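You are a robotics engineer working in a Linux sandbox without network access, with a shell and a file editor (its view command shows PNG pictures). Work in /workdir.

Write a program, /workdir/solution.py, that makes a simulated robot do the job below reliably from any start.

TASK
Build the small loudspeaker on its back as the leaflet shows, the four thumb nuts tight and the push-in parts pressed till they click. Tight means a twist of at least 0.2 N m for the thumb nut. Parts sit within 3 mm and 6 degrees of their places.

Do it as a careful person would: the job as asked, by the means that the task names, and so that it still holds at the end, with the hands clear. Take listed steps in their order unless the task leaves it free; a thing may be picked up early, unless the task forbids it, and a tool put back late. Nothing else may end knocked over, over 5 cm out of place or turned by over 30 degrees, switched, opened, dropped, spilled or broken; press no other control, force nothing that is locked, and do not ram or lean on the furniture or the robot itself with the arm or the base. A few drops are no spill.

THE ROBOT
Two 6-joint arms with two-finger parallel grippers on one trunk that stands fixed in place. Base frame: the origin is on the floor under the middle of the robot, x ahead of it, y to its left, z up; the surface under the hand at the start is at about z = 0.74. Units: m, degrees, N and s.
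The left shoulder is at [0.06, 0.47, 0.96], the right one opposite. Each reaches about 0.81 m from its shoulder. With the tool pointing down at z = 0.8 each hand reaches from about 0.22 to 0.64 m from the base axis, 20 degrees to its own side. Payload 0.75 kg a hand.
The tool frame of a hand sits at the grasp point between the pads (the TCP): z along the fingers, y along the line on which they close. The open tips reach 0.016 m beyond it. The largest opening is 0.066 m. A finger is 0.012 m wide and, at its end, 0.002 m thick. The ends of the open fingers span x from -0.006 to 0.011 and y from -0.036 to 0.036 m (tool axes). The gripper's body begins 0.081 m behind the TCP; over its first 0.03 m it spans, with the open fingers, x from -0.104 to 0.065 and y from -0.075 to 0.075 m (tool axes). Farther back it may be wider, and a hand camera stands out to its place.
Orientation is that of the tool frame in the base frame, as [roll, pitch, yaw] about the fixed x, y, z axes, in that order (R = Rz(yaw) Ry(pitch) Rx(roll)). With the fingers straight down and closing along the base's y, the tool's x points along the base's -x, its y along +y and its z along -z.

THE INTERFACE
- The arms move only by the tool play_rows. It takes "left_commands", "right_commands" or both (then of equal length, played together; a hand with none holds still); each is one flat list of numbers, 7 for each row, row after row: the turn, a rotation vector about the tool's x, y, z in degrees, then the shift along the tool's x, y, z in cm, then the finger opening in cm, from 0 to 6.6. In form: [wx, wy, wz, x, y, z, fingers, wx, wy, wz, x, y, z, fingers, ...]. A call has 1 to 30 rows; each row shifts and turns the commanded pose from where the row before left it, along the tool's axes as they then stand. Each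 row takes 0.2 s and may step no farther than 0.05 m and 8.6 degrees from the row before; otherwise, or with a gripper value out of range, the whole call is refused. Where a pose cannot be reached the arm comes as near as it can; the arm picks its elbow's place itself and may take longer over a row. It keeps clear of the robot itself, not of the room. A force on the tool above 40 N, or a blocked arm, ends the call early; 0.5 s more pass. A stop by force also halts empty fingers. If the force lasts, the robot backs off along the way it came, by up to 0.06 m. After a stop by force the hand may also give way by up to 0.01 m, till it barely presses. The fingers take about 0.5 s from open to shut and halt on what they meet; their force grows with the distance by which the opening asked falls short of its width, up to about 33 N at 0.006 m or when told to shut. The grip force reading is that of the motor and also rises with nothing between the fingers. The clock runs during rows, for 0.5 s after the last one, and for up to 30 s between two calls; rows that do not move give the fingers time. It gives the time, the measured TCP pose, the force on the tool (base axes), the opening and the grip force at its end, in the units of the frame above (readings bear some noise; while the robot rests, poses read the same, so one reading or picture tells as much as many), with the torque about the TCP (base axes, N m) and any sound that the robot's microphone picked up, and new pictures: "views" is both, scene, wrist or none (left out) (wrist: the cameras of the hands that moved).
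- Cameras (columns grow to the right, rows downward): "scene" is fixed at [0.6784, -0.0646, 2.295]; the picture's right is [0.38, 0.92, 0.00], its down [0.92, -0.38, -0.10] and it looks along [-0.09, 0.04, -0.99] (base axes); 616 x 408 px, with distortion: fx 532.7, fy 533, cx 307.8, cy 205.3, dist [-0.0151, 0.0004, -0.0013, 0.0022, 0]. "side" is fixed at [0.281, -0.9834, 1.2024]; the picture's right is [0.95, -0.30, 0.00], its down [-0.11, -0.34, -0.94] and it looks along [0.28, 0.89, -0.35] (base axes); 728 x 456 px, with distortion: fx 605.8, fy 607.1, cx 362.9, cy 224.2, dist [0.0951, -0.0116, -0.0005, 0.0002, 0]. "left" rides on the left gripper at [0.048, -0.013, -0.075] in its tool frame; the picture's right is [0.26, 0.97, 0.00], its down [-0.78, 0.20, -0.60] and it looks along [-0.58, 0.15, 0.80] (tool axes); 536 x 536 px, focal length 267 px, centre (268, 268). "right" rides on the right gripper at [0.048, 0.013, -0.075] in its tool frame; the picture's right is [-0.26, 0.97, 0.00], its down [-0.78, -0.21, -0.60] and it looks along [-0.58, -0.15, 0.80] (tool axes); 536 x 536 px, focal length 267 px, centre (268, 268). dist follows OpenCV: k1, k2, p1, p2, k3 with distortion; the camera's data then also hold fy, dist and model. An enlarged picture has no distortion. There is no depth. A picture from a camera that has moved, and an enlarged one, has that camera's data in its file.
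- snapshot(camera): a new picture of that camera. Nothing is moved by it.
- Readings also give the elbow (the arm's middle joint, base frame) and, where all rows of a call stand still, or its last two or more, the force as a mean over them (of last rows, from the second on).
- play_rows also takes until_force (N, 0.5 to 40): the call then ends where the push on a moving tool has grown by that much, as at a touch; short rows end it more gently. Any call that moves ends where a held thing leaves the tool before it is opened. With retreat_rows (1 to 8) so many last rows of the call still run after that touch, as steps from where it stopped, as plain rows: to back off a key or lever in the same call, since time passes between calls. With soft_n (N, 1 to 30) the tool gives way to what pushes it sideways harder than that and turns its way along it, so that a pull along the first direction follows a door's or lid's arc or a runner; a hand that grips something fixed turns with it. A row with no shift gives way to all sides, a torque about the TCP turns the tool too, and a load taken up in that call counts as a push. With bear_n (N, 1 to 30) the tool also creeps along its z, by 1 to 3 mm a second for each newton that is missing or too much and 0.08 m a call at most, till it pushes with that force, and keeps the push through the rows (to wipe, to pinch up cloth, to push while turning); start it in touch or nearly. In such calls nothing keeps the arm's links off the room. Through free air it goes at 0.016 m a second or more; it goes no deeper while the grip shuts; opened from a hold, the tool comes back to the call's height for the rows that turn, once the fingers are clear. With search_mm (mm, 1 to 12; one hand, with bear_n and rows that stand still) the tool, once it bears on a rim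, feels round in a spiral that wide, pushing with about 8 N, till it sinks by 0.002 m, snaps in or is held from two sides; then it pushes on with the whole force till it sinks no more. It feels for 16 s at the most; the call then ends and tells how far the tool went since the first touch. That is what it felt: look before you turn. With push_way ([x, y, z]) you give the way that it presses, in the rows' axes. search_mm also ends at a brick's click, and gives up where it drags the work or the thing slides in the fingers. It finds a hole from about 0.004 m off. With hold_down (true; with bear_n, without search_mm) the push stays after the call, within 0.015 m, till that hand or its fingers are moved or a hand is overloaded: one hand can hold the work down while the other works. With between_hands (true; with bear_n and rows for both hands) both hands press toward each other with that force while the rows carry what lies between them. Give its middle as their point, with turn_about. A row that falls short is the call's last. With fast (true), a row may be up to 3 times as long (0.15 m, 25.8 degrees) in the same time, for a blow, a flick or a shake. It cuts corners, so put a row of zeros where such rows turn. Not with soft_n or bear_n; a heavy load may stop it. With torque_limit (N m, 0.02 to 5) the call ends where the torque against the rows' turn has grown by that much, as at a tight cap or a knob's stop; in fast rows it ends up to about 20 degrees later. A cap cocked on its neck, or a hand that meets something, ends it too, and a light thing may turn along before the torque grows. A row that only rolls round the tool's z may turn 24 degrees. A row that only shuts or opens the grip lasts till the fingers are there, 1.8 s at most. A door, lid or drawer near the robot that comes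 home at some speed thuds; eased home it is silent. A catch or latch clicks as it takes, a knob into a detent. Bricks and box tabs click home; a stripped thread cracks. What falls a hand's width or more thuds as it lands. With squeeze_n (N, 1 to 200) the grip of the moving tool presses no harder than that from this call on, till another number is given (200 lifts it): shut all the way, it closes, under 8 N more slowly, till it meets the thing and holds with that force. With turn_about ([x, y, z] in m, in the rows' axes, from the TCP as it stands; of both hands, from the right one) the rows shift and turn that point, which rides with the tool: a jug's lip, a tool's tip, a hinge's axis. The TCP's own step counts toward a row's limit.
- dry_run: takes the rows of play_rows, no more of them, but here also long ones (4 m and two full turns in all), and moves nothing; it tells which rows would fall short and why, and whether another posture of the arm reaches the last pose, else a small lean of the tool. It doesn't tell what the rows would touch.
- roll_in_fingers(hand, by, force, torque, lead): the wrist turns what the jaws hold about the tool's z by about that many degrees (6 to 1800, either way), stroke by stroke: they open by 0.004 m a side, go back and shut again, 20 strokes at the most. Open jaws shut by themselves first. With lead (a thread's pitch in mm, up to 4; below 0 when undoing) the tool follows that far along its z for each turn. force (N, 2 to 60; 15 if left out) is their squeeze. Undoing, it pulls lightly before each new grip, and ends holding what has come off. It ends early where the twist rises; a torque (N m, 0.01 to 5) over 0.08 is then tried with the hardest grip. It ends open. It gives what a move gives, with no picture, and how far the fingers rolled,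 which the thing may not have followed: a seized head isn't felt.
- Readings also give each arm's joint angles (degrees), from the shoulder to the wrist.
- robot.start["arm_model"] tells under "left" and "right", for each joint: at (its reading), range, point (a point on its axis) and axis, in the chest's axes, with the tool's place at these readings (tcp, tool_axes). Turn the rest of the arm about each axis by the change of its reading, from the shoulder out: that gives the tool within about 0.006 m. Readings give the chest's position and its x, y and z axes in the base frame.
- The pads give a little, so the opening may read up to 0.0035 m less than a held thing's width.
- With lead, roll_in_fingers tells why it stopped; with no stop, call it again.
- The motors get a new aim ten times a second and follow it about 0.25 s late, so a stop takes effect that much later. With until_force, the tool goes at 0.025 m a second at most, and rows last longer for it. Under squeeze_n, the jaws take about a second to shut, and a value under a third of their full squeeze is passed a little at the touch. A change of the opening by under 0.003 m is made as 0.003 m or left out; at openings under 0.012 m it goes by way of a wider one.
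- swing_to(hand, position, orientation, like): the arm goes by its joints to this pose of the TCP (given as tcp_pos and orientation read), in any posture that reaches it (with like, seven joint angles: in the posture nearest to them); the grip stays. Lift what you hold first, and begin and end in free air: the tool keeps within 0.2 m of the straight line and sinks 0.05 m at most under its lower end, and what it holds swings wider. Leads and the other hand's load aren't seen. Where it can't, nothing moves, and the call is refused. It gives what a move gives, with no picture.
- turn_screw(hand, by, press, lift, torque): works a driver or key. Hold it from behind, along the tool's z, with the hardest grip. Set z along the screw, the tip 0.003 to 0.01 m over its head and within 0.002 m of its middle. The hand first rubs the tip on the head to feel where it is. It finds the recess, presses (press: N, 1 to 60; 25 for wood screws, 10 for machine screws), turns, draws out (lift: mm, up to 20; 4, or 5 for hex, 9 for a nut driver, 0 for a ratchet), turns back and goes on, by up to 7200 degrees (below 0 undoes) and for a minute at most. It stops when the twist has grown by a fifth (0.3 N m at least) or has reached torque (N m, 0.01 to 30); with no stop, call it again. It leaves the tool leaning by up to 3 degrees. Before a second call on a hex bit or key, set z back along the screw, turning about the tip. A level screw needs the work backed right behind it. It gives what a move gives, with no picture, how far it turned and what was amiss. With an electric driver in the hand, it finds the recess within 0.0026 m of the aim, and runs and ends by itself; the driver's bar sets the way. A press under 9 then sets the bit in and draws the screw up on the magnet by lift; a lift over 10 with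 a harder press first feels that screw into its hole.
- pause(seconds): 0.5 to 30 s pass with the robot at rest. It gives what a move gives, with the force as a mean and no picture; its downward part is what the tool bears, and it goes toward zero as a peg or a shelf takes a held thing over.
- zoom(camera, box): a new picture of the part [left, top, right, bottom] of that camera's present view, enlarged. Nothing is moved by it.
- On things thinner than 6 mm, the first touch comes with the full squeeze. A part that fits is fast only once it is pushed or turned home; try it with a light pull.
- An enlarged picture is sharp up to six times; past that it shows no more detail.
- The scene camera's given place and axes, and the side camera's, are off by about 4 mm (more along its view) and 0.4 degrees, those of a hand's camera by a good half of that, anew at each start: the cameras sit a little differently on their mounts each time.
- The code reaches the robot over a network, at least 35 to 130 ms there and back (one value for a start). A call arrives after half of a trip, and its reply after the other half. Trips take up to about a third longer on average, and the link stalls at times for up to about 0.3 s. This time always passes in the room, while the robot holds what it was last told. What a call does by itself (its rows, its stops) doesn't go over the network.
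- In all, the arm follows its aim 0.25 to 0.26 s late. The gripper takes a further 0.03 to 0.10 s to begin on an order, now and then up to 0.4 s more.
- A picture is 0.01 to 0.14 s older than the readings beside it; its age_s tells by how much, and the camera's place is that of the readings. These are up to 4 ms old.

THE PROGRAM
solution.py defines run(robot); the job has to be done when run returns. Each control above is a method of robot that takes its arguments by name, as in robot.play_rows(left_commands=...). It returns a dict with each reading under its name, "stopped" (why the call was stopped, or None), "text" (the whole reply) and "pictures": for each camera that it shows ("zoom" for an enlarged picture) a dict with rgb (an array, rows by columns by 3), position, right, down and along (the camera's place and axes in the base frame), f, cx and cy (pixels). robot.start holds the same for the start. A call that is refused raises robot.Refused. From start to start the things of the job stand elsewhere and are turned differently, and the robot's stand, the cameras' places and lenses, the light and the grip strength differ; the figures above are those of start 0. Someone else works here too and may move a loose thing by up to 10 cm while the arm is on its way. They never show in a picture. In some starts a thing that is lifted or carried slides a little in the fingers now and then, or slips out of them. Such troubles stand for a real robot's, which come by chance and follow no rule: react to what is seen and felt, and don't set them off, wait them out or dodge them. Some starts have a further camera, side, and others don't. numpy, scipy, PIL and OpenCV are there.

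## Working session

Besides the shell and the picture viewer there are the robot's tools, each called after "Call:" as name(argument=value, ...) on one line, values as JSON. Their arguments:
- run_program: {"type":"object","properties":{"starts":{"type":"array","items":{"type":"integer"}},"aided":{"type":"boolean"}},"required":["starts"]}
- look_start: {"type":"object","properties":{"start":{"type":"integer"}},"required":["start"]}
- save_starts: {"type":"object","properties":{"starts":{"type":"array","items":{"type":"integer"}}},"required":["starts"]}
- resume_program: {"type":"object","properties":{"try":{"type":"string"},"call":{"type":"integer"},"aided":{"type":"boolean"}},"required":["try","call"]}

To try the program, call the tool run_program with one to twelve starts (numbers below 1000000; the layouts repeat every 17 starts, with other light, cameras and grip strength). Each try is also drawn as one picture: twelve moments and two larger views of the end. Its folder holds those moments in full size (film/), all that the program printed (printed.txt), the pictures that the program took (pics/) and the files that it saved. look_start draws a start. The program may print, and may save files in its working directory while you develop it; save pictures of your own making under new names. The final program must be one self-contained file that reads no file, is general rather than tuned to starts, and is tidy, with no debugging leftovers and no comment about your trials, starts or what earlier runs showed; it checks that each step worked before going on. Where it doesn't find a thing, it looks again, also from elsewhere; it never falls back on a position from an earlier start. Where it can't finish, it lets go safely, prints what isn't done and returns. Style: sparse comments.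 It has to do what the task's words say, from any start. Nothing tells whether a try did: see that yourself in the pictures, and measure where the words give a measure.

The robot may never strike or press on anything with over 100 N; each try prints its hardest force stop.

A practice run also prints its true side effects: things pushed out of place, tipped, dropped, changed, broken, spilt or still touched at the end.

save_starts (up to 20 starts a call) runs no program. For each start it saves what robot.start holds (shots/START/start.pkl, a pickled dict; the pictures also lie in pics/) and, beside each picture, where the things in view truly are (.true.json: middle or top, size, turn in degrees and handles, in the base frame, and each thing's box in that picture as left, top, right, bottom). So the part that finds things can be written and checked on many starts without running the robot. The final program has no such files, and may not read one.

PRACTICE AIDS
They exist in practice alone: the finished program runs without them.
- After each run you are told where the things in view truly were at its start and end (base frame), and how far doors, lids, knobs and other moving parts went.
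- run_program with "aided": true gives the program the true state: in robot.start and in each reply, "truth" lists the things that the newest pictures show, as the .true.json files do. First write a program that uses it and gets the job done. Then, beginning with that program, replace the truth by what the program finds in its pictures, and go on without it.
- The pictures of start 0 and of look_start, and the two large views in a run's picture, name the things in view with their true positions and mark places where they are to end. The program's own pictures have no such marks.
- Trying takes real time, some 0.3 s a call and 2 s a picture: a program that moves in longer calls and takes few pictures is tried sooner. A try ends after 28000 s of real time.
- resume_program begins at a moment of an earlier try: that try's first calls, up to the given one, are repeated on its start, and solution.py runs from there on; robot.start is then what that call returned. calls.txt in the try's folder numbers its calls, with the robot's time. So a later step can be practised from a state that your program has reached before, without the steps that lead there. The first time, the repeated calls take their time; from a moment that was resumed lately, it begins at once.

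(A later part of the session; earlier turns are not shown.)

View /tmp/m.png

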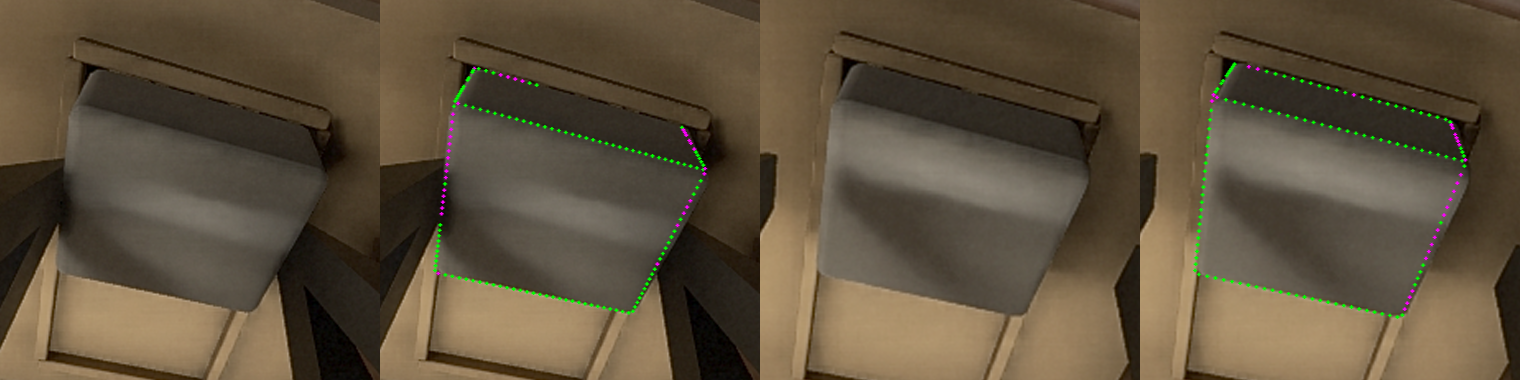

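```bash
cd /workdir && cp -r src src_old6 && wc -l src/* && cat ed.py build.py && cat src/j_job.py
```

```text
   117 src/a_geom.py
   106 src/b_shape.py
   183 src/c_parts.py
   163 src/d_view.py
    33 src/e_kin.py
   281 src/f_arm.py
   293 src/g_plan.py
   204 src/h_survey.py
   610 src/j_job.py
    77 src/z_debug.py
  2067 total
def sub(f,a,b,n=1):
    s=open(f).read(); assert s.count(a)>=1,(f,a); assert n!=1 or s.count(a)==1,(f,a,s.count(a)); open(f,'w').write(s.replace(a,b))
def between(f,a,b,new):
    s=open(f).read(); i=s.index(a); j=s.index(b,i+1) if b else len(s); open(f,'w').write(s[:i]+new+s[j:])
A,B,C,D,F,G,H,J,Z=['/workdir/src/%s.py'%n for n in('a_geom','b_shape','c_parts','d_view','f_arm','g_plan','h_survey','j_job','z_debug')]
"""build.py [dev patch file] [ck=path]: makes solution.py; with no argument, the final one."""
import sys,glob,re,base64
args=sys.argv[1:]
src=''.join(open(f).read() for f in sorted(glob.glob('/workdir/src/[a-y]_*.py')))
if args:
    src+=open('/workdir/src/z_debug.py').read()
    ck=[a[3:] for a in args if a.startswith('ck=')]
    src+='\nRESUME=%r\n'%((int(re.findall(r'ck_(\d+)',ck[0])[0]),base64.b64encode(open(ck[0],'rb').read())) if ck else None,)
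    for a in args:
        if not a.startswith('ck='): src+='\n'+open(a).read()
else: src=''.join(l for l in src.splitlines(True) if not l.rstrip().endswith('#D'))
open('/workdir/solution.py','w').write(src); compile(src,'solution.py','exec'); print(len(src.splitlines()),'lines')


# ---------------------------------------------------------------- the job

class Job:
    def __init__(self, robot):
        self.robot, self.sounds = robot, []
        self.arms = [Arm(robot, side, self.sounds) for side in HANDS]
        self.bench, self.calibration = Bench(self.arms), Calibration(self.arms)
        self.cabinet = self.anchor = None
        self.surveyed, self.done, self.turned = False, 0, 0
        self.upset = set()  # kinds of part that may have fallen

    @property
    def clicked(self):
        return SEATS[self.done][0] in PUSH_IN and self.sounds[-1:] not in ([], ["pop"])

    def nearest(self, point):
        return min(self.arms, key=lambda arm: arm.radius(point))

    # ------------------------------------------------------------ moving about

    def park(self, arm):
        if not arm.parked:
            inward = -np.sign(arm.shoulder[1])
            T = pose(arm.shoulder + (0, 0.29 * inward, 0.03), turn(EZ * inward * 90 * DEG) @ DOWN)
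            self.travel(arm, T, 0)
            arm.parked = True

    def travel(self, arm, T, above=0.06):
        """Takes the tool over everything in between to a place above T."""
        if T[0, 3] > STAND[0]:
            self.park(self.arms[arm is self.arms[0]])
        cloud = hand_cloud(arm.gap if arm.load else arm.opening)
        if arm.load:
            cloud = np.vstack([cloud, apply(arm.hold, arm.load.cloud)])
        here = arm.pose
        for height in np.arange(0.76, 1.06, 0.012):
            start = arm.drawn_in(shifted(here, EZ * max(0, height - here[2, 3])))
            end = arm.drawn_in(shifted(T, EZ * max(above, height - T[2, 3])))
            qa, qb = inverse(arm.side, start), inverse(arm.side, end)
            steps = int(np.abs((qb - qa) * (1, 1, 1, 0.5, 0.5, 0.5)).max() / (3 * DEG)) + 2
            way = (apply(forward(arm.side, q)[0], cloud) for q in np.linspace(qa, qb, steps))
            if all(X[:, 2].min() > TABLE + 0.03 and self.bench.clearance(np.vstack([X, X - 0.016 * EZ]), [arm.load]) > 0.012
                   for X in way):
                break
        arm.rise(start[2, 3] - here[2, 3] - 0.008)
        arm.swing(end)
        self.surveyed = False

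    # ------------------------------------------------------------ looking

    def survey(self, kinds=STOCK):
        """Finds the cabinet and the loose parts from overhead."""
        for arm in self.arms:
            self.park(arm)
        view, bench = overhead_view(self.robot, self.calibration.scene), self.bench
        cv2.imwrite(f"survey_{CALLS[0]}.png", np.uint8(view.rgb[:, :, ::-1]))  #D
        survey, before = Survey(view), bench.parts
        bench.parts = [part for part in before if part.fitted or part is self.cabinet]
        for lost in (arm.lost for arm in self.arms):
            if lost and lost.kind == "baffle" and bench.missing("baffle"):
                bench.parts += survey.find_leaning(lost, before)
        if self.cabinet is None or not self.see_work(view):
            self.find_work(survey)
        for part in bench.parts:
            survey.explain(part)
        for kind in kinds:
            if bench.missing(kind):
                bench.parts += survey.find(kind, bench.missing(kind), STOCK[kind][1], 0.005 * (kind == "baffle"))
        for kind in self.upset - {"baffle"}:
            if bench.missing(kind):
                bench.parts += survey.find(kind, 1, TIPPED.get(kind, ()))
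            if bench.missing(kind):
                height = FIRST_TOUCH["block"] if self.anchor is self.cabinet else FACE
                work = [part for part in bench.parts if part.fitted or part is self.cabinet]
                bench.parts += survey.find_on_work(kind, self.cabinet, height * MM, work, np.array(SEATS[self.done][1]) * MM)
        bench.clutter = survey.clutter()
        bench.unseen = next((part.footprint for part in bench.loose("baffle")), None)
        self.surveyed = True

    def find_work(self, survey):
        """Searches the whole overhead view for the cabinet; where something covers it, it is left where it was."""
        height = RIM * MM * (self.anchor is not self.cabinet)
        kind = self.anchor.kind if self.anchor else "cabinet"
        worth, T = max(survey.candidates(kind, resting(kind, 0, height), 1), key=lambda f: f[0], default=(0, None))
        if self.cabinet is None:
            if worth < 1:
                raise Trouble("the cabinet is not to be seen")
            self.cabinet = self.anchor = Part(kind, T)
            self.bench.parts = [self.cabinet]
        if worth > 0.6:
            before = self.calibration.work
            self.calibration.work = flat_pose(*T[:2, 3], TABLE + height, bearing(T[:3, 0]))
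            self.set_work(self.calibration.work)
            if not self.see_work(survey.view, ((10, 3),), 0.6) and worth < 1:
                self.calibration.work = before
                self.set_work(before)

    def search(self, kind):
        """Looks over the table for a missing part with the hands' cameras."""
        for arm, angle, reach in itertools.product(self.arms, (60, 25, -10), (0.3, 0.48)):
            toward = -np.sign(arm.shoulder[1]) * angle * DEG
            p = arm.shoulder + level(toward) * reach
            self.travel(arm, pose((p[0], p[1], TABLE + 0.25), turn(EZ * toward) @ turn(EY * 10 * DEG) @ DOWN), 0)
            view = arm.look()
            eye = view.camera[:3, 3]
            survey = Survey(flattened([view], eye, eye[:2] + [[-0.22], [0.22]]))
            for part in self.bench.parts:
                survey.explain(part)
            self.bench.parts += survey.find(kind, 1, STOCK[kind][1])
            if self.bench.loose(kind):
                return
        raise Trouble(f"no loose {kind} is to be seen")

    def search_seat(self, kind, seat):
        """Looks whether a part that is missing from the table has stayed in or on its seat."""
        part = Part(kind, self.cabinet.pose @ pose(seat))
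        view = self.view_from(self.nearest(part.place), part.place, 0.17)
        self.see_work(view, ((0, 0), (6, 2)))
        T, others = self.cabinet.pose @ pose(seat), self.bench.others(view, part)
        fit = max((view.find(part.shape, shifted(T, EZ * height), spread(4, 4, 3, 5, 5, 5), others)
                   for height in np.arange(0.001, FIRST_TOUCH[kind] * MM - seat[2] + 0.002, 0.006)), key=lambda f: f.quality)
        log("AT SEAT", kind, fit.quality, *mmdeg(offset(fit.pose, T)))  #D
        if fit.quality > 0.62:
            part.pose, part.seat = fit.pose, inv(self.cabinet.pose) @ fit.pose
            self.bench.parts.append(part)

    def see_work(self, view, doubts=((0, 0), (6, 2), (25, 12)), least=0.5):
        """Finds the cabinet, or the baffle once that covers it."""
        T = self.calibration.see_work(view, self.anchor.shape, self.bench.others(view, self.anchor), doubts, least)
        if T is not None:
            self.set_work(T)
        return T is not None

    def set_work(self, T):
        self.cabinet.pose = T if self.anchor is self.cabinet else T @ inv(self.anchor.seat)
        for part in self.bench.parts:
            if part.seat is not None:
                part.pose = self.cabinet.pose @ part.seat

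    def see_part(self, view, part):
        flat, others = part.kind != "baffle" and part.seat is None, self.bench.others(view, part)
        doubt = spread(6, 6, 1.2, 0.6, 0.6, 5) if flat else spread(6, 6, 6, 5, 5, 5)
        doubt += self.calibration.doubt(view, part.place)
        fit = view.find(part.shape, part.pose, doubt, others)
        start = shifted(fit.pose, EZ * 0.006)  # the baffle may lie on its rest
        for _ in range(4):
            if part.kind == "baffle" and fit.quality < 0.78:
                again = view.fit(part.shape, part.pose, doubt, others, start, 16)
                fit, start = max(fit, again, key=lambda f: f.quality), again.pose
                log("POLISHED", again.quality)  #D
        if fit.quality > 0.5:
            part.pose = fit.pose
        return fit.quality > 0.5

    def see_load(self, view):
        """Finds where the held part sits in the fingers; it may have slid or swivelled since it was taken."""
        arm, part = view.arm, view.arm.load
        part.pose = expected = arm.pose @ arm.taken
        pads, axes = apply(arm.pose, PAD), arm.pose[:3, :3]
        A, others = carry(part.place - pads) @ both(axes), self.bench.others(view, part)
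        fit = view.find(part.shape, expected, A @ spread(1.2, 0.5, 1, 1, 1.5, 1) @ A.T, others, 0.5)
        for swivel in (0, 10, -10, 22, -22):
            if fit.quality < (0.5 if swivel else 0.75):
                guess = pose(pads, turn(axes[:, 1] * swivel * DEG)) @ shifted(expected, -pads)
                slid = view.find(part.shape, guess, A @ spread(4, 0.8, 4, 3, 8, 3) @ A.T, others)
                if slid.quality > max(fit.quality + 0.12, 0.55):
                    fit, arm.taken = slid, inv(arm.pose) @ slid.pose
                    log("SLID", *mmdeg(offset(fit.pose, expected)))  #D
        if fit.quality > 0.45:
            arm.hold = inv(arm.pose) @ fit.pose
            log("hold", part.kind, (arm.hold[:3, 3] * 1000).round(1), arm.hold[:3, 2])  #D
        if fit.quality <= 0.45: log("LOAD NOT SEEN")  #D
        part.pose = arm.pose @ arm.hold

    def calibrate(self, arm):
        """Looks at the cabinet from a few sides, which tells the errors of the arm's joints."""
        toward = bearing(self.cabinet.place - arm.shoulder)
        reach = min(0.5, arm.radius(self.cabinet.place) - 0.06)
        views, seen = [], 0
        for back, aside, spin, tilt in ((0.04, 0, 0, 0), (0, 0.13, -60, 12), (0, -0.13, 60, 12), (0.1, 0, 20, -12)):
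            p = arm.shoulder + level(toward) * (reach - back) + level(toward + 90 * DEG) * aside
            R = turn(EZ * (toward + spin * DEG)) @ turn(EY * tilt * DEG) @ DOWN
            self.travel(arm, pose((p[0], p[1], TABLE + 0.21), R), 0)
            views.append(arm.look())
            seen += self.see_work(views[-1], ((0, 0), (6, 2)), 0.6)
        if seen < 2:
            raise Trouble(f"the {arm.side} hand's camera does not find the cabinet")
        self.calibration.see_fingers(views)

    def view_from(self, arm, point, height):
        toward = bearing(point - arm.shoulder)
        p = point - level(toward) * (height - 0.15)
        self.travel(arm, pose((p[0], p[1], TABLE + height), turn(EZ * toward) @ DOWN), 0)
        return arm.look()

    # ------------------------------------------------------------ handling

    def take(self, part, grasp):
        arm, grip = grasp.arm, grasp.grip
        arm.set_fingers(grip.opening)
        aimed = part.pose @ grasp.taking
        height = max(0.04, apply(part.pose, part.cloud)[:, 2].max() - aimed[2, 3] + 0.035)
        self.travel(arm, aimed, height + 0.025)
        arm.descend(arm.drawn_in(shifted(aimed, EZ * height)), 0.005)
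        view = arm.look()
        if not (self.see_work(view) if part is self.cabinet else self.see_part(view, part)):
            raise Trouble(f"the {part.kind} is not where it was")
        T = part.pose @ grasp.taking
        for _ in range(3):
            miss = arm.descend(T)
            if norm(miss[:2]) < (0.0015 if part.kind == "nut" else 0.002) and abs(miss[2]) < 0.002:
                break
        arm.set_fingers(0, grip.squeeze)
        log("GRIP", part.kind, "gap", arm.gap * 1000, "width", grip.width * 1000)  #D
        if not -0.008 < arm.gap - grip.width < 0.004:
            raise Trouble(f"the fingers did not close on the {part.kind}")
        slip = inv(T) @ arm.pose
        arm.hold = arm.taken = inv(grasp.tool @ pose(slip[:3, 3] * (1, 0, 1), slip[:3, :3]))
        arm.load, arm.grasp, arm.origin, arm.snags, part.seat = part, grasp, part.pose, 0, None
        for other in self.arms:
            other.lost = None

    def lift(self, arm):
        arm.unstretch()
        arm.rise(0.03)
        self.see_load(arm.look())

    def let_go(self, arm):
        part, arm.load = arm.load, None
        part.pose = arm.pose @ arm.hold
        arm.set_fingers(arm.grasp.grip.opening)
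        arm.rise(max(0.02, apply(part.pose, part.cloud)[:, 2].max() - arm.pose[2, 3] + 0.025))

    def put_down(self, arm, rest):
        part = arm.load
        self.travel(arm, rest @ inv(arm.hold))
        self.see_load(arm.look())
        T = rest @ inv(arm.hold)
        if arm.strain(T) == np.inf:
            T = arm.drawn_in(rest @ arm.grasp.tool)
        arm.descend(shifted(T, EZ * 0.012), 0.008)
        for _ in range(2):
            if arm.pose[2, 3] - T[2, 3] > 0.002:
                arm.lower(arm.pose[2, 3] - T[2, 3], 0.011 * arm.radius(T[:3, 3]) ** 2)
        self.let_go(arm)
        part.pose = pose((*part.place[:2], rest[2, 3]), rest[:3, :3])

    def make_room(self, area, site, spared=None):
        """Takes the loose parts out of an area; tells whether there were any."""
        bench = self.bench
        parts = [part for part in bench.in_the_way(area) if part is not spared]
        bench.reserved.append(area)
        for part in parts:
            seats = [np.array(seat) * MM for kind, seat in SEATS if kind == part.kind]
            if part in bench.in_the_way(area):
                self.relay(part, site, {arm for seat in seats for arm in bench.fitters(part.kind, site, seat)})
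        bench.reserved.pop()
        return bool(parts)

    def relay(self, part, site, fitters):
        """Sets a part down where it is easier to fit to the cabinet at its site."""
        for _ in range(3):
            plan = self.bench.relay(part, fitters)
            if plan is None:
                raise Trouble(f"no hand can get at the {part.kind}")
< truncated lines 297-329 >
...fset(T, arm.pose) * (1, 1, 0, 0, 0, 1)
            log("LAG", lag / DEG, *mmdeg(miss))  #D
            if k == 3 or norm(miss[:2]) + 0.1 * abs(miss[5]) < 0.005 or abs(lag) > 30 * DEG or arm.strain(T) == np.inf:
                break
            arm.play((nudged(arm.command, miss), 0.008))
        self.let_go(arm)
        cabinet.pose = self.calibration.work = flat_pose(*cabinet.place[:2], TABLE, bearing(cabinet.pose[:3, 0]))
        self.calibration.loosen(12, 6)
        if not self.see_work(self.view_from(arm, cabinet.place, 0.21)):
            raise Trouble("the cabinet is not where it was")

    def move_cabinet(self):
        """Draws the cabinet over the table to where both hands reach it."""
        cabinet, bench = self.cabinet, self.bench
        for hauls in range(6):
            site = bench.site(cabinet, 0.3 + 0.5 * hauls)
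            miss = offset(site, cabinet.pose)
            log("CABINET miss", miss[:3] * 1000, miss[5] / DEG)  #D
            if norm(miss[:2]) < 0.006 and abs(miss[5]) < 3 * DEG:
                return
            self.make_room(bench.swept(cabinet, site), site)
            plan = bench.haul(cabinet, shifted(site, EX * 0.008 * (abs(miss[5]) > 20 * DEG)))
            if plan is None:
                break
            log("HAUL", plan[0].arm.side, plan[0].grip.point, plan[0].tilt / DEG, len(plan[1]))  #D
            self.haul(*plan)
            truth_of(self, "cabinet")  #D
        raise Trouble("the cabinet could not be drawn within reach")

    def fetch(self, kind, seat):
        """Takes up a part so that it can be seated; gives the arm and the part's pose in the cabinet."""
        bench = self.bench
        fitters = bench.fitters(kind, self.cabinet.pose, seat)
        for _ in range(8):
            part = min(bench.loose(kind), key=lambda p: (p.seat is None, bench.work_left(p.place, p.pose[:3, 2], fitters)))
            grasp = bench.direct(part, self.cabinet.pose, seat)
            if grasp is not None:
                log("INSTALL", kind, grasp.arm.side, part.place)  #D
                self.take(part, grasp)
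                self.lift(grasp.arm)
                return grasp.arm, bench.seat_for(part, grasp, self.cabinet.pose, seat)[1]
            self.relay(part, self.cabinet.pose, fitters)
        raise Trouble(f"the {kind} could not be brought within reach")

    # ------------------------------------------------------------ fitting

    def see_miss(self, arm, S):
        """Looks how far the load is off a pose in the cabinet's frame."""
        view = arm.look()
        self.see_load(view)
        if arm.load.kind == "baffle":
            self.see_work(view, ((0, 0), (3, 1)), 0.6)
        elif not self.see_work(view):
            raise Trouble("the cabinet is not where it was")
        miss = offset(arm.pose @ arm.hold, self.cabinet.pose @ S)
        log("MISS", arm.load.kind, *mmdeg(miss))  #D
        truth_of(self, arm.load.kind, arm.load.place)  #D
        return miss

    def align(self, arm, S):
        """Holds the load just above its seat, lined up by the hand's camera."""
        gap = 0.008 if arm.weight else 0.005
        hover = shifted(S, EZ * (FIRST_TOUCH[arm.load.kind] * MM + gap - S[2, 3]))
        self.travel(arm, self.cabinet.pose @ hover @ inv(arm.hold), 0.04)
        for k in range(7):
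            miss = self.see_miss(arm, hover)
            if k == 6 or k and norm(miss[:2]) < 0.0006 + 0.00015 * k and 0.001 - gap < miss[2] < 0.008:
                return
            arm.descend(self.cabinet.pose @ hover @ inv(arm.hold), learning=1 / (1 + 0.5 * k))

    def height_of_load(self, arm, S):
        return (inv(self.cabinet.pose @ S) @ arm.pose @ arm.hold)[2, 3]

    def feed(self, arm, S, height, limit):
        """Lowers the load to a height over its seat, wiggling it if it stays above the limit."""
        kind = arm.load.kind
        arm.lower(self.height_of_load(arm, S) - height, 0.004)
        log("FED", kind, self.height_of_load(arm, S) * 1000, "limit", limit * 1000)  #D
        for size in (0.003, 0.0055):
            if self.height_of_load(arm, S) > limit:
                arm.lower(0, 0.002)
                arm.wiggle(size, TWIST.get(kind, 0) * DEG)
                log("WIGGLED", kind, self.height_of_load(arm, S) * 1000)  #D
        if self.height_of_load(arm, S) > limit and arm.load.round:
            arm.bear(20, 2, search_mm=3)
            log("SEARCHED", kind, self.height_of_load(arm, S) * 1000)  #D
        return self.height_of_load(arm, S) < limit + 0.0015 * (kind == "block")

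    def enter(self, arm, S):
        """Brings the load past the rim of its seat."""
        rim = FIRST_TOUCH[arm.load.kind] * MM - S[2, 3]
        self.align(arm, S)
        if self.feed(arm, S, rim - 0.002, max(rim - 0.0035, 0.0015)):
            arm.load.seat = S
        return arm.load.seat is not None

    def withdraw(self, arm):
        log("AGAIN")  #D
        arm.load.seat = None
        arm.rise(0.025)
        self.calibration.loosen(1.5, 0.5)

    def lay_in(self, arm, S):
        """Lowers a part into its place; the baffle, once it is on the studs, sinks the last bit by itself."""
        part, leeway = arm.load, 0.006 * (arm.load.kind == "baffle")
        for k in range(4):
            if self.enter(arm, S):
                self.feed(arm, S, 0, 0.002 + leeway / 2)
                miss = self.see_miss(arm, S)
                if miss[2] < 0.0013 + leeway + 0.0006 * k and norm(miss[3:5]) < 1.2 * part.slant:
                    return self.let_go(arm)
            self.withdraw(arm)
        raise Trouble(f"the {part.kind} does not go down into its place")

    def push_in(self, arm, S):
        if not any(self.enter(arm, S) or self.withdraw(arm) for _ in range(3)):
            raise Trouble(f"the {arm.load.kind} does not go into its place")
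        arm.lower(self.height_of_load(arm, S) - 0.004, 0.004)
        log("SUNK", self.height_of_load(arm, S) * 1000)  #D
        for force in (14, 28):
            if not self.clicked:
                arm.bear(force, 12)
                log("PRESSED", force, self.height_of_load(arm, S) * 1000)  #D
        self.let_go(arm)

    def hover_over(self, arm, T, height):
        """Brings the empty hand above a tool pose in the cabinet's frame and looks where the cabinet is."""
        self.travel(arm, self.cabinet.pose @ T, height + 0.02)
        arm.descend(shifted(self.cabinet.pose @ T, EZ * height), 0.005)
        if not self.see_work(arm.look()):
            raise Trouble("the cabinet is not where it was")
        arm.descend(self.cabinet.pose @ T)

    def press_on_top(self, arm, part, angle):
        """Presses a part home with the fingertips."""
        top, opening = np.array(PUSH_IN[part.kind]) * MM
        self.calibration.loosen(1.5, 0.5)
        arm.set_fingers(opening)
        T = arm.upright_at(apply(part.pose, EZ * top) + EZ * (TIP[2] + 0.006), angle, TIP[0])
        self.hover_over(arm, inv(self.cabinet.pose) @ T, 0.02)
        arm.bear(30, 16)
        log("TOP PRESSED", (arm.pose[2, 3] - T[2, 3] + 0.006) * 1000)  #D
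        arm.rise(0.03)

    def start_nut(self, arm, S):
        """Sets a nut on its stud and starts it with one stroke of the wrist."""
        for _ in range(4):
            self.align(arm, S)
            arm.lower(self.height_of_load(arm, S) - 0.006, 0.002)
            log("FED nut", self.height_of_load(arm, S) * 1000)  #D
            arm.load.seat, about = S, np.clip(arm.hold[0, 3], -0.007, 0.007)
            arm.roll(STROKE, 22.5, about=about, squeeze_n=20)
            arm.play((arm.aim(arm.pose, arm.ROLLING), 0.03))
            if norm(self.see_miss(arm, S)[:2]) < 0.0038:
                arm.load, self.turned = None, 2 * STROKE
                return
            arm.roll(-STROKE - 8, 22.5, about=about)
            self.withdraw(arm)
        raise Trouble("the nut does not go onto its stud")

    def regrip(self, arm, point, angle, bias):
        """Rolls the open hand back round a nut and centres it there; gives the correction that this took."""
        arm.opening = 0.04
        for swing in (0, 60, 0, 60, 0):
            start = shifted(arm.aim(arm.upright_at(point, arm.wrist_angle, AXIS), arm.ROLLING), bias)
            arm.roll(angle + swing, 22.5, start, AXIS)
            error = point - apply(arm.pose, EX * AXIS)
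            log("err", error * 1000, "bias", bias * 1000)  #D
            bias = np.clip(bias + error * (0.5, 0.5, 0.4), -0.012, (0.012, 0.012, 0.006))
            if not swing and norm(error[:2]) < 0.003 and abs(error[2]) < 0.0045:
                break
        arm.opening = 0
        return bias

    def tighten(self, arm, seat):
        """Runs a nut down stroke by stroke, the last ones slowly, till it has resisted twice."""
        bias, resisted = np.zeros(3), False
        for _ in range(20):
            point = apply(self.cabinet.pose, seat + EZ * (0.0198 + 0.0008 * max(0, THREAD - self.turned) / 360))
            slow = resisted or self.turned > FREE_RUN
            span, step, squeeze, limit = (70, 5, 200, 0.25) if slow else (STROKE, 22.5, 15, 0.2)
            bias = self.regrip(arm, point, -span, bias)
            stopped = arm.roll(span, step, about=AXIS, squeeze_n=squeeze, torque_limit=limit)
            went = arm.wrist_angle + span
            log("STROKE", self.turned, went, stopped, arm.twist, arm.gap * 1000)  #D
            if arm.gap < 0.02:
                raise Trouble("the fingers lost the nut")
            self.turned += went
            if stopped:
                arm.set_fingers(0.04)
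                if resisted and went < 45:
                    return arm.rise(0.035)
                arm.swing(shifted(arm.upright_at(point, arm.wrist_angle, AXIS), bias), arm.ROLLING)
            resisted = stopped
        raise Trouble("the nut does not come tight")

    def check_seated(self, arm, part, S):
        """Takes a click as proof that a part sits in its place, or else looks."""
        view, part.pose, part.seat = arm.look(), self.cabinet.pose @ S, S
        if part.kind == "baffle":
            self.anchor, self.calibration.work, part.fitted = part, self.calibration.work @ S, True
            self.cabinet.shape = SHAPES["covered"]
        self.calibration.loosen(1.5, 0.5)
        self.see_work(view)
        T, others = self.cabinet.pose @ S, self.bench.others(view, part)
        fit = view.find(part.shape, T, spread(1, 1, 2, 2, 2, 2), others)
        if fit.quality < (0.8 if part.kind == "block" else 0.6):
            fit = max(fit, view.find(part.shape, T, spread(4, 4, 5, 6, 6, 6), others), key=lambda f: f.quality)
        miss, leeway = part.miss(fit.pose, T), 2 if part.kind == "nut" else 1
        log("SEATED", part.kind, fit.quality, *mmdeg(miss), self.sounds)  #D
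        truth_of(self, part.kind, part.place); truth_of(self, "cabinet")  #D
        sits = (fit.quality > 0.5 / leeway and norm(miss[:2]) < 0.004 and miss[2] < 0.0018 * leeway
                and norm(miss[3:5]) < part.slant)
        if not (sits or self.clicked):
            raise Trouble(f"the {part.kind} does not sit in its place")
        if part.kind in PUSH_IN and not self.clicked:
            print(f"The {part.kind} sits in its place, but was not heard to click.")
        part.fitted = True

    def locate(self, kind, seat):
        """Makes sure that a part for this seat is known; one that has clicked is in the seat."""
        bench = self.bench
        if self.clicked:
            bench.parts = [part for part in bench.parts if part.kind != kind or part.fitted or part.seat is None]
            bench.parts.append(Part(kind, self.cabinet.pose @ pose(seat), pose(seat)))
        if bench.missing(kind) and not self.surveyed:
            self.survey()
        if bench.missing(kind) and not any(part.seat is not None for part in bench.loose(kind)):
            self.search_seat(kind, seat)
        if not bench.loose(kind) and kind not in self.upset:
            self.upset.add(kind)
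            self.survey()
        if not bench.loose(kind):
            self.search(kind)

    def install(self, kind, seat):
        if self.anchor.kind == kind:
            return
        self.locate(kind, seat)
        if kind == "baffle" and cramped(self.cabinet):
            self.move_cabinet()
        part = next((p for p in self.bench.loose(kind) if p.begun(seat)), None)
        if part is not None:
            arm, S = self.nearest(part.place), pose(seat)
            if kind == "nut":
                arm.set_fingers(0.04)
                self.hover_over(arm, inv(self.cabinet.pose) @ arm.upright_at(part.place + EZ * 0.022, 0, AXIS), 0.03)
            elif self.clicked:
                self.view_from(arm, part.place, 0.17)
        else:
            arm, S = self.fetch(kind, seat)
            part = arm.load
            (self.start_nut if kind == "nut" else self.push_in if kind in PUSH_IN else self.lay_in)(arm, S)
        if kind == "nut":
            self.tighten(arm, seat)
        for angle in (0, 60, -60):
            if kind in PUSH_IN and not self.clicked:
                self.press_on_top(arm, part, angle)
                log("TOP CLICK" if self.clicked else "NO CLICK")  #D
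        self.check_seated(arm, part, S)

    # ------------------------------------------------------------ the whole

    def persist(self, step, *args, tries=6):
        """Does a step; after a mishap it frees the hands, looks afresh and does it again."""
        for attempt in range(tries):
            try:
                if attempt:
                    self.clear_hands()
                    self.survey()
                return step(*args)
            except (Trouble, self.robot.Refused) as trouble:
                log("TROUBLE", trouble, traceback.format_exc().splitlines()[-9:-2])  #D
                self.bench.reserved, reason = [], trouble
                self.upset |= {arm.lost.kind for arm in self.arms if arm.lost} - {"cabinet"}
        raise Trouble(reason)

    def prepare(self):
        self.persist(self.survey, ())
        for arm in self.arms:
            self.persist(self.calibrate, arm)
        self.persist(self.survey)
        checkpoint(self, "surveyed")  #D
        self.persist(self.move_cabinet)

    def assemble(self):
        for kind, seat in SEATS[self.done:]:
            checkpoint(self, kind)  #D
            self.sounds.clear()
            self.persist(self.install, kind, np.array(seat) * MM)
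            self.done += 1

    def leave(self):
        for _ in range(3):
            try:
                self.clear_hands()
                for arm in self.arms:
                    self.park(arm)
                return
            except (Trouble, self.robot.Refused) as trouble:
                print(f"Trouble in clearing the hands: {trouble}")


def run(robot):
    job = Job(robot)
    try:
        job.prepare()
        job.assemble()
    except Trouble as trouble:
        print(f"Not done ({trouble}): " + ", ".join(kind for kind, _ in SEATS[job.done:]))
    job.leave()
```

```bash
cd /workdir && sed -n 236,275p src/j_job.py && cat src/e_kin.py src/f_arm.py
```

```text
    def put_down(self, arm, rest):
        part = arm.load
        self.travel(arm, rest @ inv(arm.hold))
        self.see_load(arm.look())
        T = rest @ inv(arm.hold)
        if arm.strain(T) == np.inf:
            T = arm.drawn_in(rest @ arm.grasp.tool)
        arm.descend(shifted(T, EZ * 0.012), 0.008)
        for _ in range(2):
            if arm.pose[2, 3] - T[2, 3] > 0.002:
                arm.lower(arm.pose[2, 3] - T[2, 3], 0.011 * arm.radius(T[:3, 3]) ** 2)
        self.let_go(arm)
        part.pose = pose((*part.place[:2], rest[2, 3]), rest[:3, :3])

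    def make_room(self, area, site, spared=None):
        """Takes the loose parts out of an area; tells whether there were any."""
        bench = self.bench
        parts = [part for part in bench.in_the_way(area) if part is not spared]
        bench.reserved.append(area)
        for part in parts:
            seats = [np.array(seat) * MM for kind, seat in SEATS if kind == part.kind]
            if part in bench.in_the_way(area):
                self.relay(part, site, {arm for seat in seats for arm in bench.fitters(part.kind, site, seat)})
        bench.reserved.pop()
        return bool(parts)

    def relay(self, part, site, fitters):
        """Sets a part down where it is easier to fit to the cabinet at its site."""
        for _ in range(3):
            plan = self.bench.relay(part, fitters)
            if plan is None:
                raise Trouble(f"no hand can get at the {part.kind}")
            grasp, rest = plan
            if part.kind != "baffle" or not self.make_room(Part(part.kind, rest).footprint, site, part):
                break
        log("RELAY", part.kind, grasp.arm.side, "tilt", grasp.tilt / DEG, "pen", grasp.grip.penalty, part.place, rest[:3, 3], rest[:3, 2])  #D
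        self.take(part, grasp)
        self.lift(grasp.arm)
        self.put_down(grasp.arm, rest)
        part.visited.append(part.place)

# ---------------------------------------------------------------- arm kinematics

SHOULDER = {"left": np.array([0.06, 0.47, 0.96]), "right": np.array([0.06, -0.47, 0.96])}
UPPER, FORE, WRIST = np.array([0.06, 0.0, 0.3]), 0.3, 0.1997
AXES = (EZ, EY, EY, EX, EY, EX)
HAND_AXES = np.array([[0.0, 0, 1], [0, 1, 0], [-1, 0, 0]])
LIMITS = np.radians([[-150, -60, -60, -100, 10, -166], [150, 69.4, 70, 100, 120, 166]])


def forward(side, q):
    """Tool pose and its Jacobian for joint angles q (the elbow reads 0 at a right angle)."""
    p, R, points, axes = SHOULDER[side], np.eye(3), [], []
    for angle, axis, link in zip(q, AXES, (0 * EX, UPPER, FORE * EX, 0 * EX, WRIST * EX, 0 * EX)):
        points.append(p)
        axes.append(R @ axis)
        R = R @ turn(axis * angle)
        p = p + R @ link
    return pose(p, R @ HAND_AXES), np.c_[np.cross(axes, p - np.array(points)), axes].T


def inverse(side, T):
    """Joint angles for a tool pose, with the arm stretched toward it if it is too far."""
    w = T[:3, 3] - WRIST * T[:3, 2] - SHOULDER[side]
    upper, far = norm(UPPER), norm(w)
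    lift = np.arccos(np.clip((upper ** 2 + far ** 2 - FORE ** 2) / (2 * upper * far), -1, 1))
    bend = np.arccos(np.clip((far ** 2 - upper ** 2 - FORE ** 2) / (2 * upper * FORE), -1, 1))
    slope = np.arctan2(w[2], norm(w[:2])) + lift
    heading, shoulder = bearing(w), np.arctan2(UPPER[2], UPPER[0]) - slope
    M = (turn(EZ * heading) @ turn(EY * (bend - slope))).T @ T[:3, :3] @ HAND_AXES.T
    return np.array([heading, shoulder, bend - slope - shoulder, np.arctan2(M[1, 0], -M[2, 0]),
                     np.arccos(np.clip(M[0, 0], -1, 1)), np.arctan2(M[0, 1], M[0, 2])])



# ---------------------------------------------------------------- moving the arms

STILL = [0] * 6


class Arm:
    """One arm. Its methods take and give true poses; the errors of its readings are in offsets and mount."""

    # Every descent starts with the joints set off like this, so that their friction always acts the same way.
    PRELOAD = np.radians([0.6, 0, -2.2, 1.2, 2.2, 1.5])
    # How far the command leads the joints while they rise or the wrist rolls; the shoulder's is per metre of reach.
    RISING, ROLLING = np.radians([0, -5.6, -0.7, 0, 0.25, 0]), np.radians([0, -2.3, -0.45, 0, 0.1, 0])
    GIVE = np.radians([0, 0.42, 0.4, 0, 0.8, 0])  # of each joint, per N m

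    def __init__(self, robot, side, sounds):
        self.robot, self.side, self.shoulder, self.sounds = robot, side, SHOULDER[side], sounds
        self.opening, self.parked, self.snags = 0.066, False, 0
        self.load = self.lost = self.hold = self.taken = self.grasp = self.origin = None
        self.hear(robot.start)
        self.command = self.reading
        self.mount = inv(self.reading) @ camera_pose(robot.start["pictures"][side])
        self.stated_mount = self.mount  #D
        self.offsets, self.lead = np.zeros(6), np.radians([-0.1, -0.3, 0.1, -0.1, -0.3, -0.2])

    def hear(self, reply):
        """Takes in a reply; tells whether the call ended early."""
        turned = Rotation.from_euler("xyz", reply[self.side + "_orientation"], degrees=True)
        self.reading = pose(reply[self.side + "_tcp_pos"], turned.as_matrix())
        self.gap, self.twist = reply[self.side + "_finger_gap"], -reply[self.side + "_ft_torque"][2]
        self.sounds += re.findall("click|snap|pop", " ".join(re.findall("heard.*", reply["text"].lower())))
        log_call(self, reply)  #D
        stopped = bool(reply["stopped"]) or "now the measured one" in reply["text"]
        if stopped:
            self.command = self.reading
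        if self.load and self.opening == 0 and self.gap < self.grasp.grip.width - 0.009:
            self.load, self.lost = None, self.load
            self.lost.pose = self.pose @ self.hold
            raise Trouble(f"the {self.lost.kind} slipped out of the fingers")
        return stopped

    @property
    def pose(self):
        return forward(self.side, inverse(self.side, self.reading) + self.offsets)[0]

    @property
    def weight(self):
        return WEIGHT.get(self.load.kind, 0) if self.load else 0

    def joints(self, T):
        return inverse(self.side, T) - self.offsets

    def sag(self, q):
        return self.GIVE * forward(self.side, q)[1][2] * self.weight

    def radius(self, p):
        return np.linalg.norm((p - self.shoulder)[..., :2], axis=-1)

    def strain(self, T, weight=0):
        """How awkward a tool pose is for this arm; infinite where it is out of range."""
        q = self.joints(T)
        if (q < LIMITS[0]).any() or (q > LIMITS[1]).any() or self.radius(T[:3, 3] - WRIST * T[:3, 2]) < 0.25:
            return np.inf
        q = q / DEG
        stretch = (min(0, q[2] + 35) / 35) ** 2 + weight * (min(0, q[2] + 25) / 60) ** 2
        return stretch + max(0, q[1] - 67.5) + max(0, 16 - q[4]) / 6 + (q[3] / 90) ** 2 + (max(0, abs(q[5]) - 110) / 100) ** 2

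    def drawn_in(self, T):
        """The pose itself, or one nearer to the shoulder where it is too far."""
        w = T[:3, 3] - WRIST * T[:3, 2] - self.shoulder
        excess = norm(w[:2]) - np.sqrt((0.596 - 0.002 * self.weight) ** 2 - w[2] ** 2)
        return shifted(T, -level(bearing(w)) * max(excess, 0))

    def rows_to(self, goal, step):
        spin, shift = turn_of(self.command[:3, :3].T @ goal[:3, :3]), goal[:3, 3] - self.command[:3, 3]
        n = int(max(norm(shift) / step, norm(spin) / min(8 * DEG, 5 * step))) + 1
        rows = [[*spin / n / DEG, *shift / n * 100 @ self.command[:3, :3] @ turn(spin * k / n)] for k in range(n)]
        self.command = goal
        return rows

    def pace(self):
        """The longest row: far out and under load, the drag of faster joints reads as a large force."""
        return 0.006 if self.weight and self.radius(self.command[:3, 3]) > 0.62 else 0.05

    def play(self, *legs):
        """Moves the commanded pose through legs of (pose, metres a row)."""
        rows = [row for goal, step in legs for row in self.rows_to(goal, min(step, self.pace()))]
        for first in range(0, len(rows), 30):
            if self.send(rows[first:first + 30]):
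                raise Stopped(f"the {self.side} arm was stopped")

    def send(self, rows, **options):
        flat = [float(x) for row in rows for x in (*row, self.opening * 100)]
        return self.hear(self.robot.play_rows(**{self.side + "_commands": flat}, **options))

    def set_fingers(self, opening, squeeze=200):
        self.opening = float(np.clip(opening, 0, 0.066))
        self.send([STILL], squeeze_n=squeeze)

    def aim(self, T, lead=None):
        """The command that brings the tool to a pose, by default at the end of a descent."""
        q = self.joints(T)
        lead = self.lead if lead is None else lead * (1, self.radius(T[:3, 3]), 1, 1, 1, 1)
        return forward(self.side, q + lead + self.sag(q))[0]

    def swing(self, T, lead=np.zeros(6)):
        goal, sign = self.aim(T, lead), -1 if self.side == "left" else 1
        like = np.insert(inverse(self.side, goal) / DEG * (sign, 1, 1, sign, 1, sign) + (0, 0, 90, 0, 0, 0), 2, 0)
        angles = Rotation.from_matrix(goal[:3, :3]).as_euler("xyz", degrees=True)
        self.parked = False
        try:
            reply = self.robot.swing_to(hand=self.side, position=goal[:3, 3].tolist(),
                                        orientation=angles.tolist(), like=like.tolist())
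        except self.robot.Refused:
            log("REFUSED", (inverse(self.side, self.command) / DEG).round(0), (inverse(self.side, goal) / DEG).round(0), self.command[:3, 3], goal[:3, 3])  #D
            return self.creep(goal)
        self.command = goal
        if self.hear(reply):
            log("SWING STOPPED")  #D
            self.creep(goal)

    def creep(self, goal):
        way = np.linspace(inverse(self.side, self.command), inverse(self.side, goal), 9)
        self.play(*((forward(self.side, q)[0], 0.02) for q in way[1:]))

    def rise(self, height):
        """Lifts the tool straight up; the first leg only takes up the joints' friction."""
        if height > 0.002:
            here, step = self.pose, 0.012 if self.weight else 0.02
            top = self.drawn_in(shifted(here, EZ * (height + 0.003)))
            self.play((self.aim(here, self.RISING), 0.03), (self.aim(top, self.RISING), step))
            missing = top[2, 3] - self.pose[2, 3]
            log("rise", *mmdeg(offset(self.pose, top)))  #D
            if missing > 0.007:
                self.play((self.drawn_in(shifted(self.command, EZ * missing)), step))

    def unstretch(self):
        """Slides a heavy load inward where the arm is too far out to lift it."""
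        here = self.pose
        excess = max(self.radius(here[:3, 3]) - 0.68 + 0.007 * self.weight, 0.03 * (self.joints(here)[2] < -47 * DEG))
        if self.weight and excess > 0.005:
            inward = -level(bearing(here[:3, 3] - self.shoulder))
            self.play((self.aim(shifted(here, inward * excess), self.RISING / 2), 0.004))

    def descend(self, T, run=0.015, learning=0.8):
        """Comes down to a pose from above, and learns by how much the joints trail."""
        goal, height = self.aim(T), run + 0.09 * self.radius(T[:3, 3]) ** 2 + 0.003 * self.weight
        top = forward(self.side, inverse(self.side, self.drawn_in(shifted(goal, EZ * height))) + self.PRELOAD)[0]
        self.play((top, 0.03), (shifted(goal, EZ * 0.014), 0.012), (goal, 0.006))
        miss, q = offset(self.pose, T), inverse(self.side, self.reading)
        trail = np.clip(inverse(self.side, self.command) - q - self.sag(q), -3 * DEG, 3 * DEG)
        self.lead = self.lead + learning * (trail - self.lead)
        log("descend miss", *mmdeg(miss), "lead", (self.lead / DEG).round(1))  #D
        return miss

    def pressing(self):
        """The way in which the command has to go for the soft arm to press straight down."""
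        return unit(-EZ - 0.28 * level(bearing(self.reading[:3, 3] - self.shoulder)))

    def lower(self, depth, beyond=0.0):
        """Goes straight down toward a touch, and then presses."""
        low = shifted(self.command, -EZ * max(depth, 0))
        try:
            self.play((low, 0.004), (shifted(low, self.pressing() * beyond), 0.004))
        except Stopped:
            self.swing(self.pose)

    def wiggle(self, size, twist):
        """Swivels the hand from the wrist in a widening spiral, turning it to and fro as well."""
        middle, wrist = self.command, pose(-EZ * WRIST)
        swivels = [np.array([size / WRIST * np.cos(k), size / WRIST * np.sin(k), twist * np.sin(0.62 * k)])
                   * (0.4 + 0.6 * k / 20) for k in range(21)]
        self.play(*((middle @ wrist @ pose(R=turn(v)) @ inv(wrist), 0.03) for v in swivels), (middle, 0.03))

    def bear(self, force, rows, **options):
        """Presses with a force, then lets the push off."""
        way = self.pressing()
        self.command = shifted(self.reading, way * force * 0.0015)
        self.send([STILL] * rows, bear_n=force, push_way=(way @ self.reading[:3, :3]).tolist(), **options)
        self.swing(self.pose)

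    @property
    def wrist_angle(self):
        return inverse(self.side, self.reading)[5] / DEG

    def roll(self, angle, step, start=None, about=0.0, **options):
        """Turns the last joint to this angle, about a line between the pads; tells whether the twist ended it."""
        rows = [STILL] + ([] if start is None else self.rows_to(start, 0.04))
        by, axis = angle - inverse(self.side, self.command)[5] / DEG, pose(EX * about)
        n = min(int(max(abs(by) / step, abs(by * DEG * about) / 0.0015)) + 1, 30 - len(rows))
        self.command = self.command @ axis @ flat_pose(0, 0, 0, by * DEG) @ inv(axis)
        return self.send(rows + [[0, 0, by / n, 0, 0, 0]] * n, turn_about=[float(about), 0, 0], **options)

    def upright_at(self, point, angle, about=0.0):
        """The tool pointing down, with its last joint at this angle and the line between its pads through a point."""
        R = turn(EZ * (bearing(point - self.shoulder) - angle * DEG - self.offsets[5])) @ DOWN
        return pose(point - R[:, 0] * about, R)

    def look(self):
        view = View(self.robot.snapshot(camera=self.side)["pictures"][self.side])
        self.place_view(view)
        return view

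    def place_view(self, view):
        view.arm, view.camera, view.fingers = self, self.pose @ self.mount, [(fingers_shape(self.gap), self.pose)]


class Calibration:
    """A Kalman filter over both arms' joint offsets and camera mounts, the scene camera and the work."""

    SLOTS = {"left": (slice(0, 6), slice(6, 12)), "right": (slice(12, 18), slice(18, 24))}
    SCENE, WORK = slice(24, 30), slice(30, 36)

    def __init__(self, arms):
        self.arms, self.scene, self.work = arms, np.zeros(6), np.eye(4)
        arm = [np.diag(np.square(np.radians([1.5, 1, 1, 3, 1.5, 3]))), spread(2, 2, 2.5, 0.25, 0.25, 0.25)]
        self.cov = block_diag(*arm, *arm, spread(4, 4, 8, 0.4, 0.4, 0.4), spread(0, 0, 0.3, 0.05, 0.05, 0))

    def loosen(self, shift, twist):
        self.cov[self.WORK, self.WORK] += spread(shift, shift, 0, 0, 0, twist)

    def sensitivity(self, view, point):
        """How a thing at this point seems to move in a view with each of the errors."""
        H, from_camera = np.zeros((6, len(self.cov))), carry(point - view.camera[:3, 3])
        if view.arm is None:
            H[:, self.SCENE] = -from_camera
        else:
            tool, J = forward(view.arm.side, inverse(view.arm.side, view.arm.pose))
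            joints, mount = self.SLOTS[view.arm.side]
            H[:, joints], H[:, mount] = -carry(point - tool[:3, 3]) @ J, -from_camera @ both(tool[:3, :3])
        return H

    def doubt(self, view, point):
        H = self.sensitivity(view, point)
        return H @ self.cov @ H.T

    def learn(self, view, fit, T, H, S):
        """Corrects the errors by the fit of a thing that was expected at T; gives its pose in the corrected view."""
        gain = self.cov @ H.T
        change = gain @ np.linalg.solve(S, offset(fit.pose, T))
        self.cov += np.diag((0.04 * change) ** 2) - gain @ np.linalg.solve(np.eye(6) + fit.info @ S, fit.info) @ gain.T
        self.cov = (self.cov + self.cov.T) / 2
        seen = inv(view.camera) @ fit.pose
        for arm in self.arms:
            joints, mount = self.SLOTS[arm.side]
            arm.offsets, arm.mount = arm.offsets + change[joints], nudged(arm.mount, change[mount])
        self.scene, self.work = self.scene + change[self.SCENE], nudged(self.work, change[self.WORK])
        if view.arm is None:
            view.camera = nudged(view.camera, change[self.SCENE])
        else:
            view.arm.place_view(view)
            log("offsets", view.arm.side, (view.arm.offsets / DEG).round(1), mmdeg(offset(view.arm.mount, view.arm.stated_mount))[0])  #D
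        return view.camera @ seen

    def see_work(self, view, shape, others, doubts, least):
        """Seeks the work ever farther (mm, degrees) from where it was; a far fit has to be clearly the better one."""
        H = self.sensitivity(view, self.work[:3, 3])
        H[:, self.WORK] = np.eye(6)
        sag = 0.6 * view.arm.weight if view.arm else 0
        S, best = H @ self.cov @ H.T + spread(0.8, 0.8, 0.8 + sag, 0.25, 0.25, 0.25), None
        for shift, twist in doubts:
            if least < 0.82:
                loose = spread(shift, shift, 0, 0, 0, twist)
                fit = view.find(shape, self.work, S + loose, others)
                best = (fit, loose) if fit.quality > least else best
                least = max(least, 0.6, fit.quality + 0.1)
        if best is not None:
            self.cov[self.WORK, self.WORK] += best[1]
            return self.learn(view, best[0], self.work, H, S + best[1])

    def see_fingers(self, views):
        """Finds the camera's mount by the fingers, which alone are dark in all of these views."""
        view, arm = views[-1], views[-1].arm
        view.rgb, view.fingers = np.max([other.rgb for other in views], axis=0), []
        H = self.sensitivity(view, arm.pose[:3, 3])
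        H[:, self.SLOTS[arm.side][0]] = 0
        S = H @ self.cov @ H.T + spread(0.3, 0.2, 0.3, 0.05, 0.05, 0.05)
        fit = view.find(fingers_shape(arm.gap, False), arm.pose, S, (), 0.95)
        if fit.quality > 0.85:
            self.learn(view, fit, arm.pose, H, S)
```

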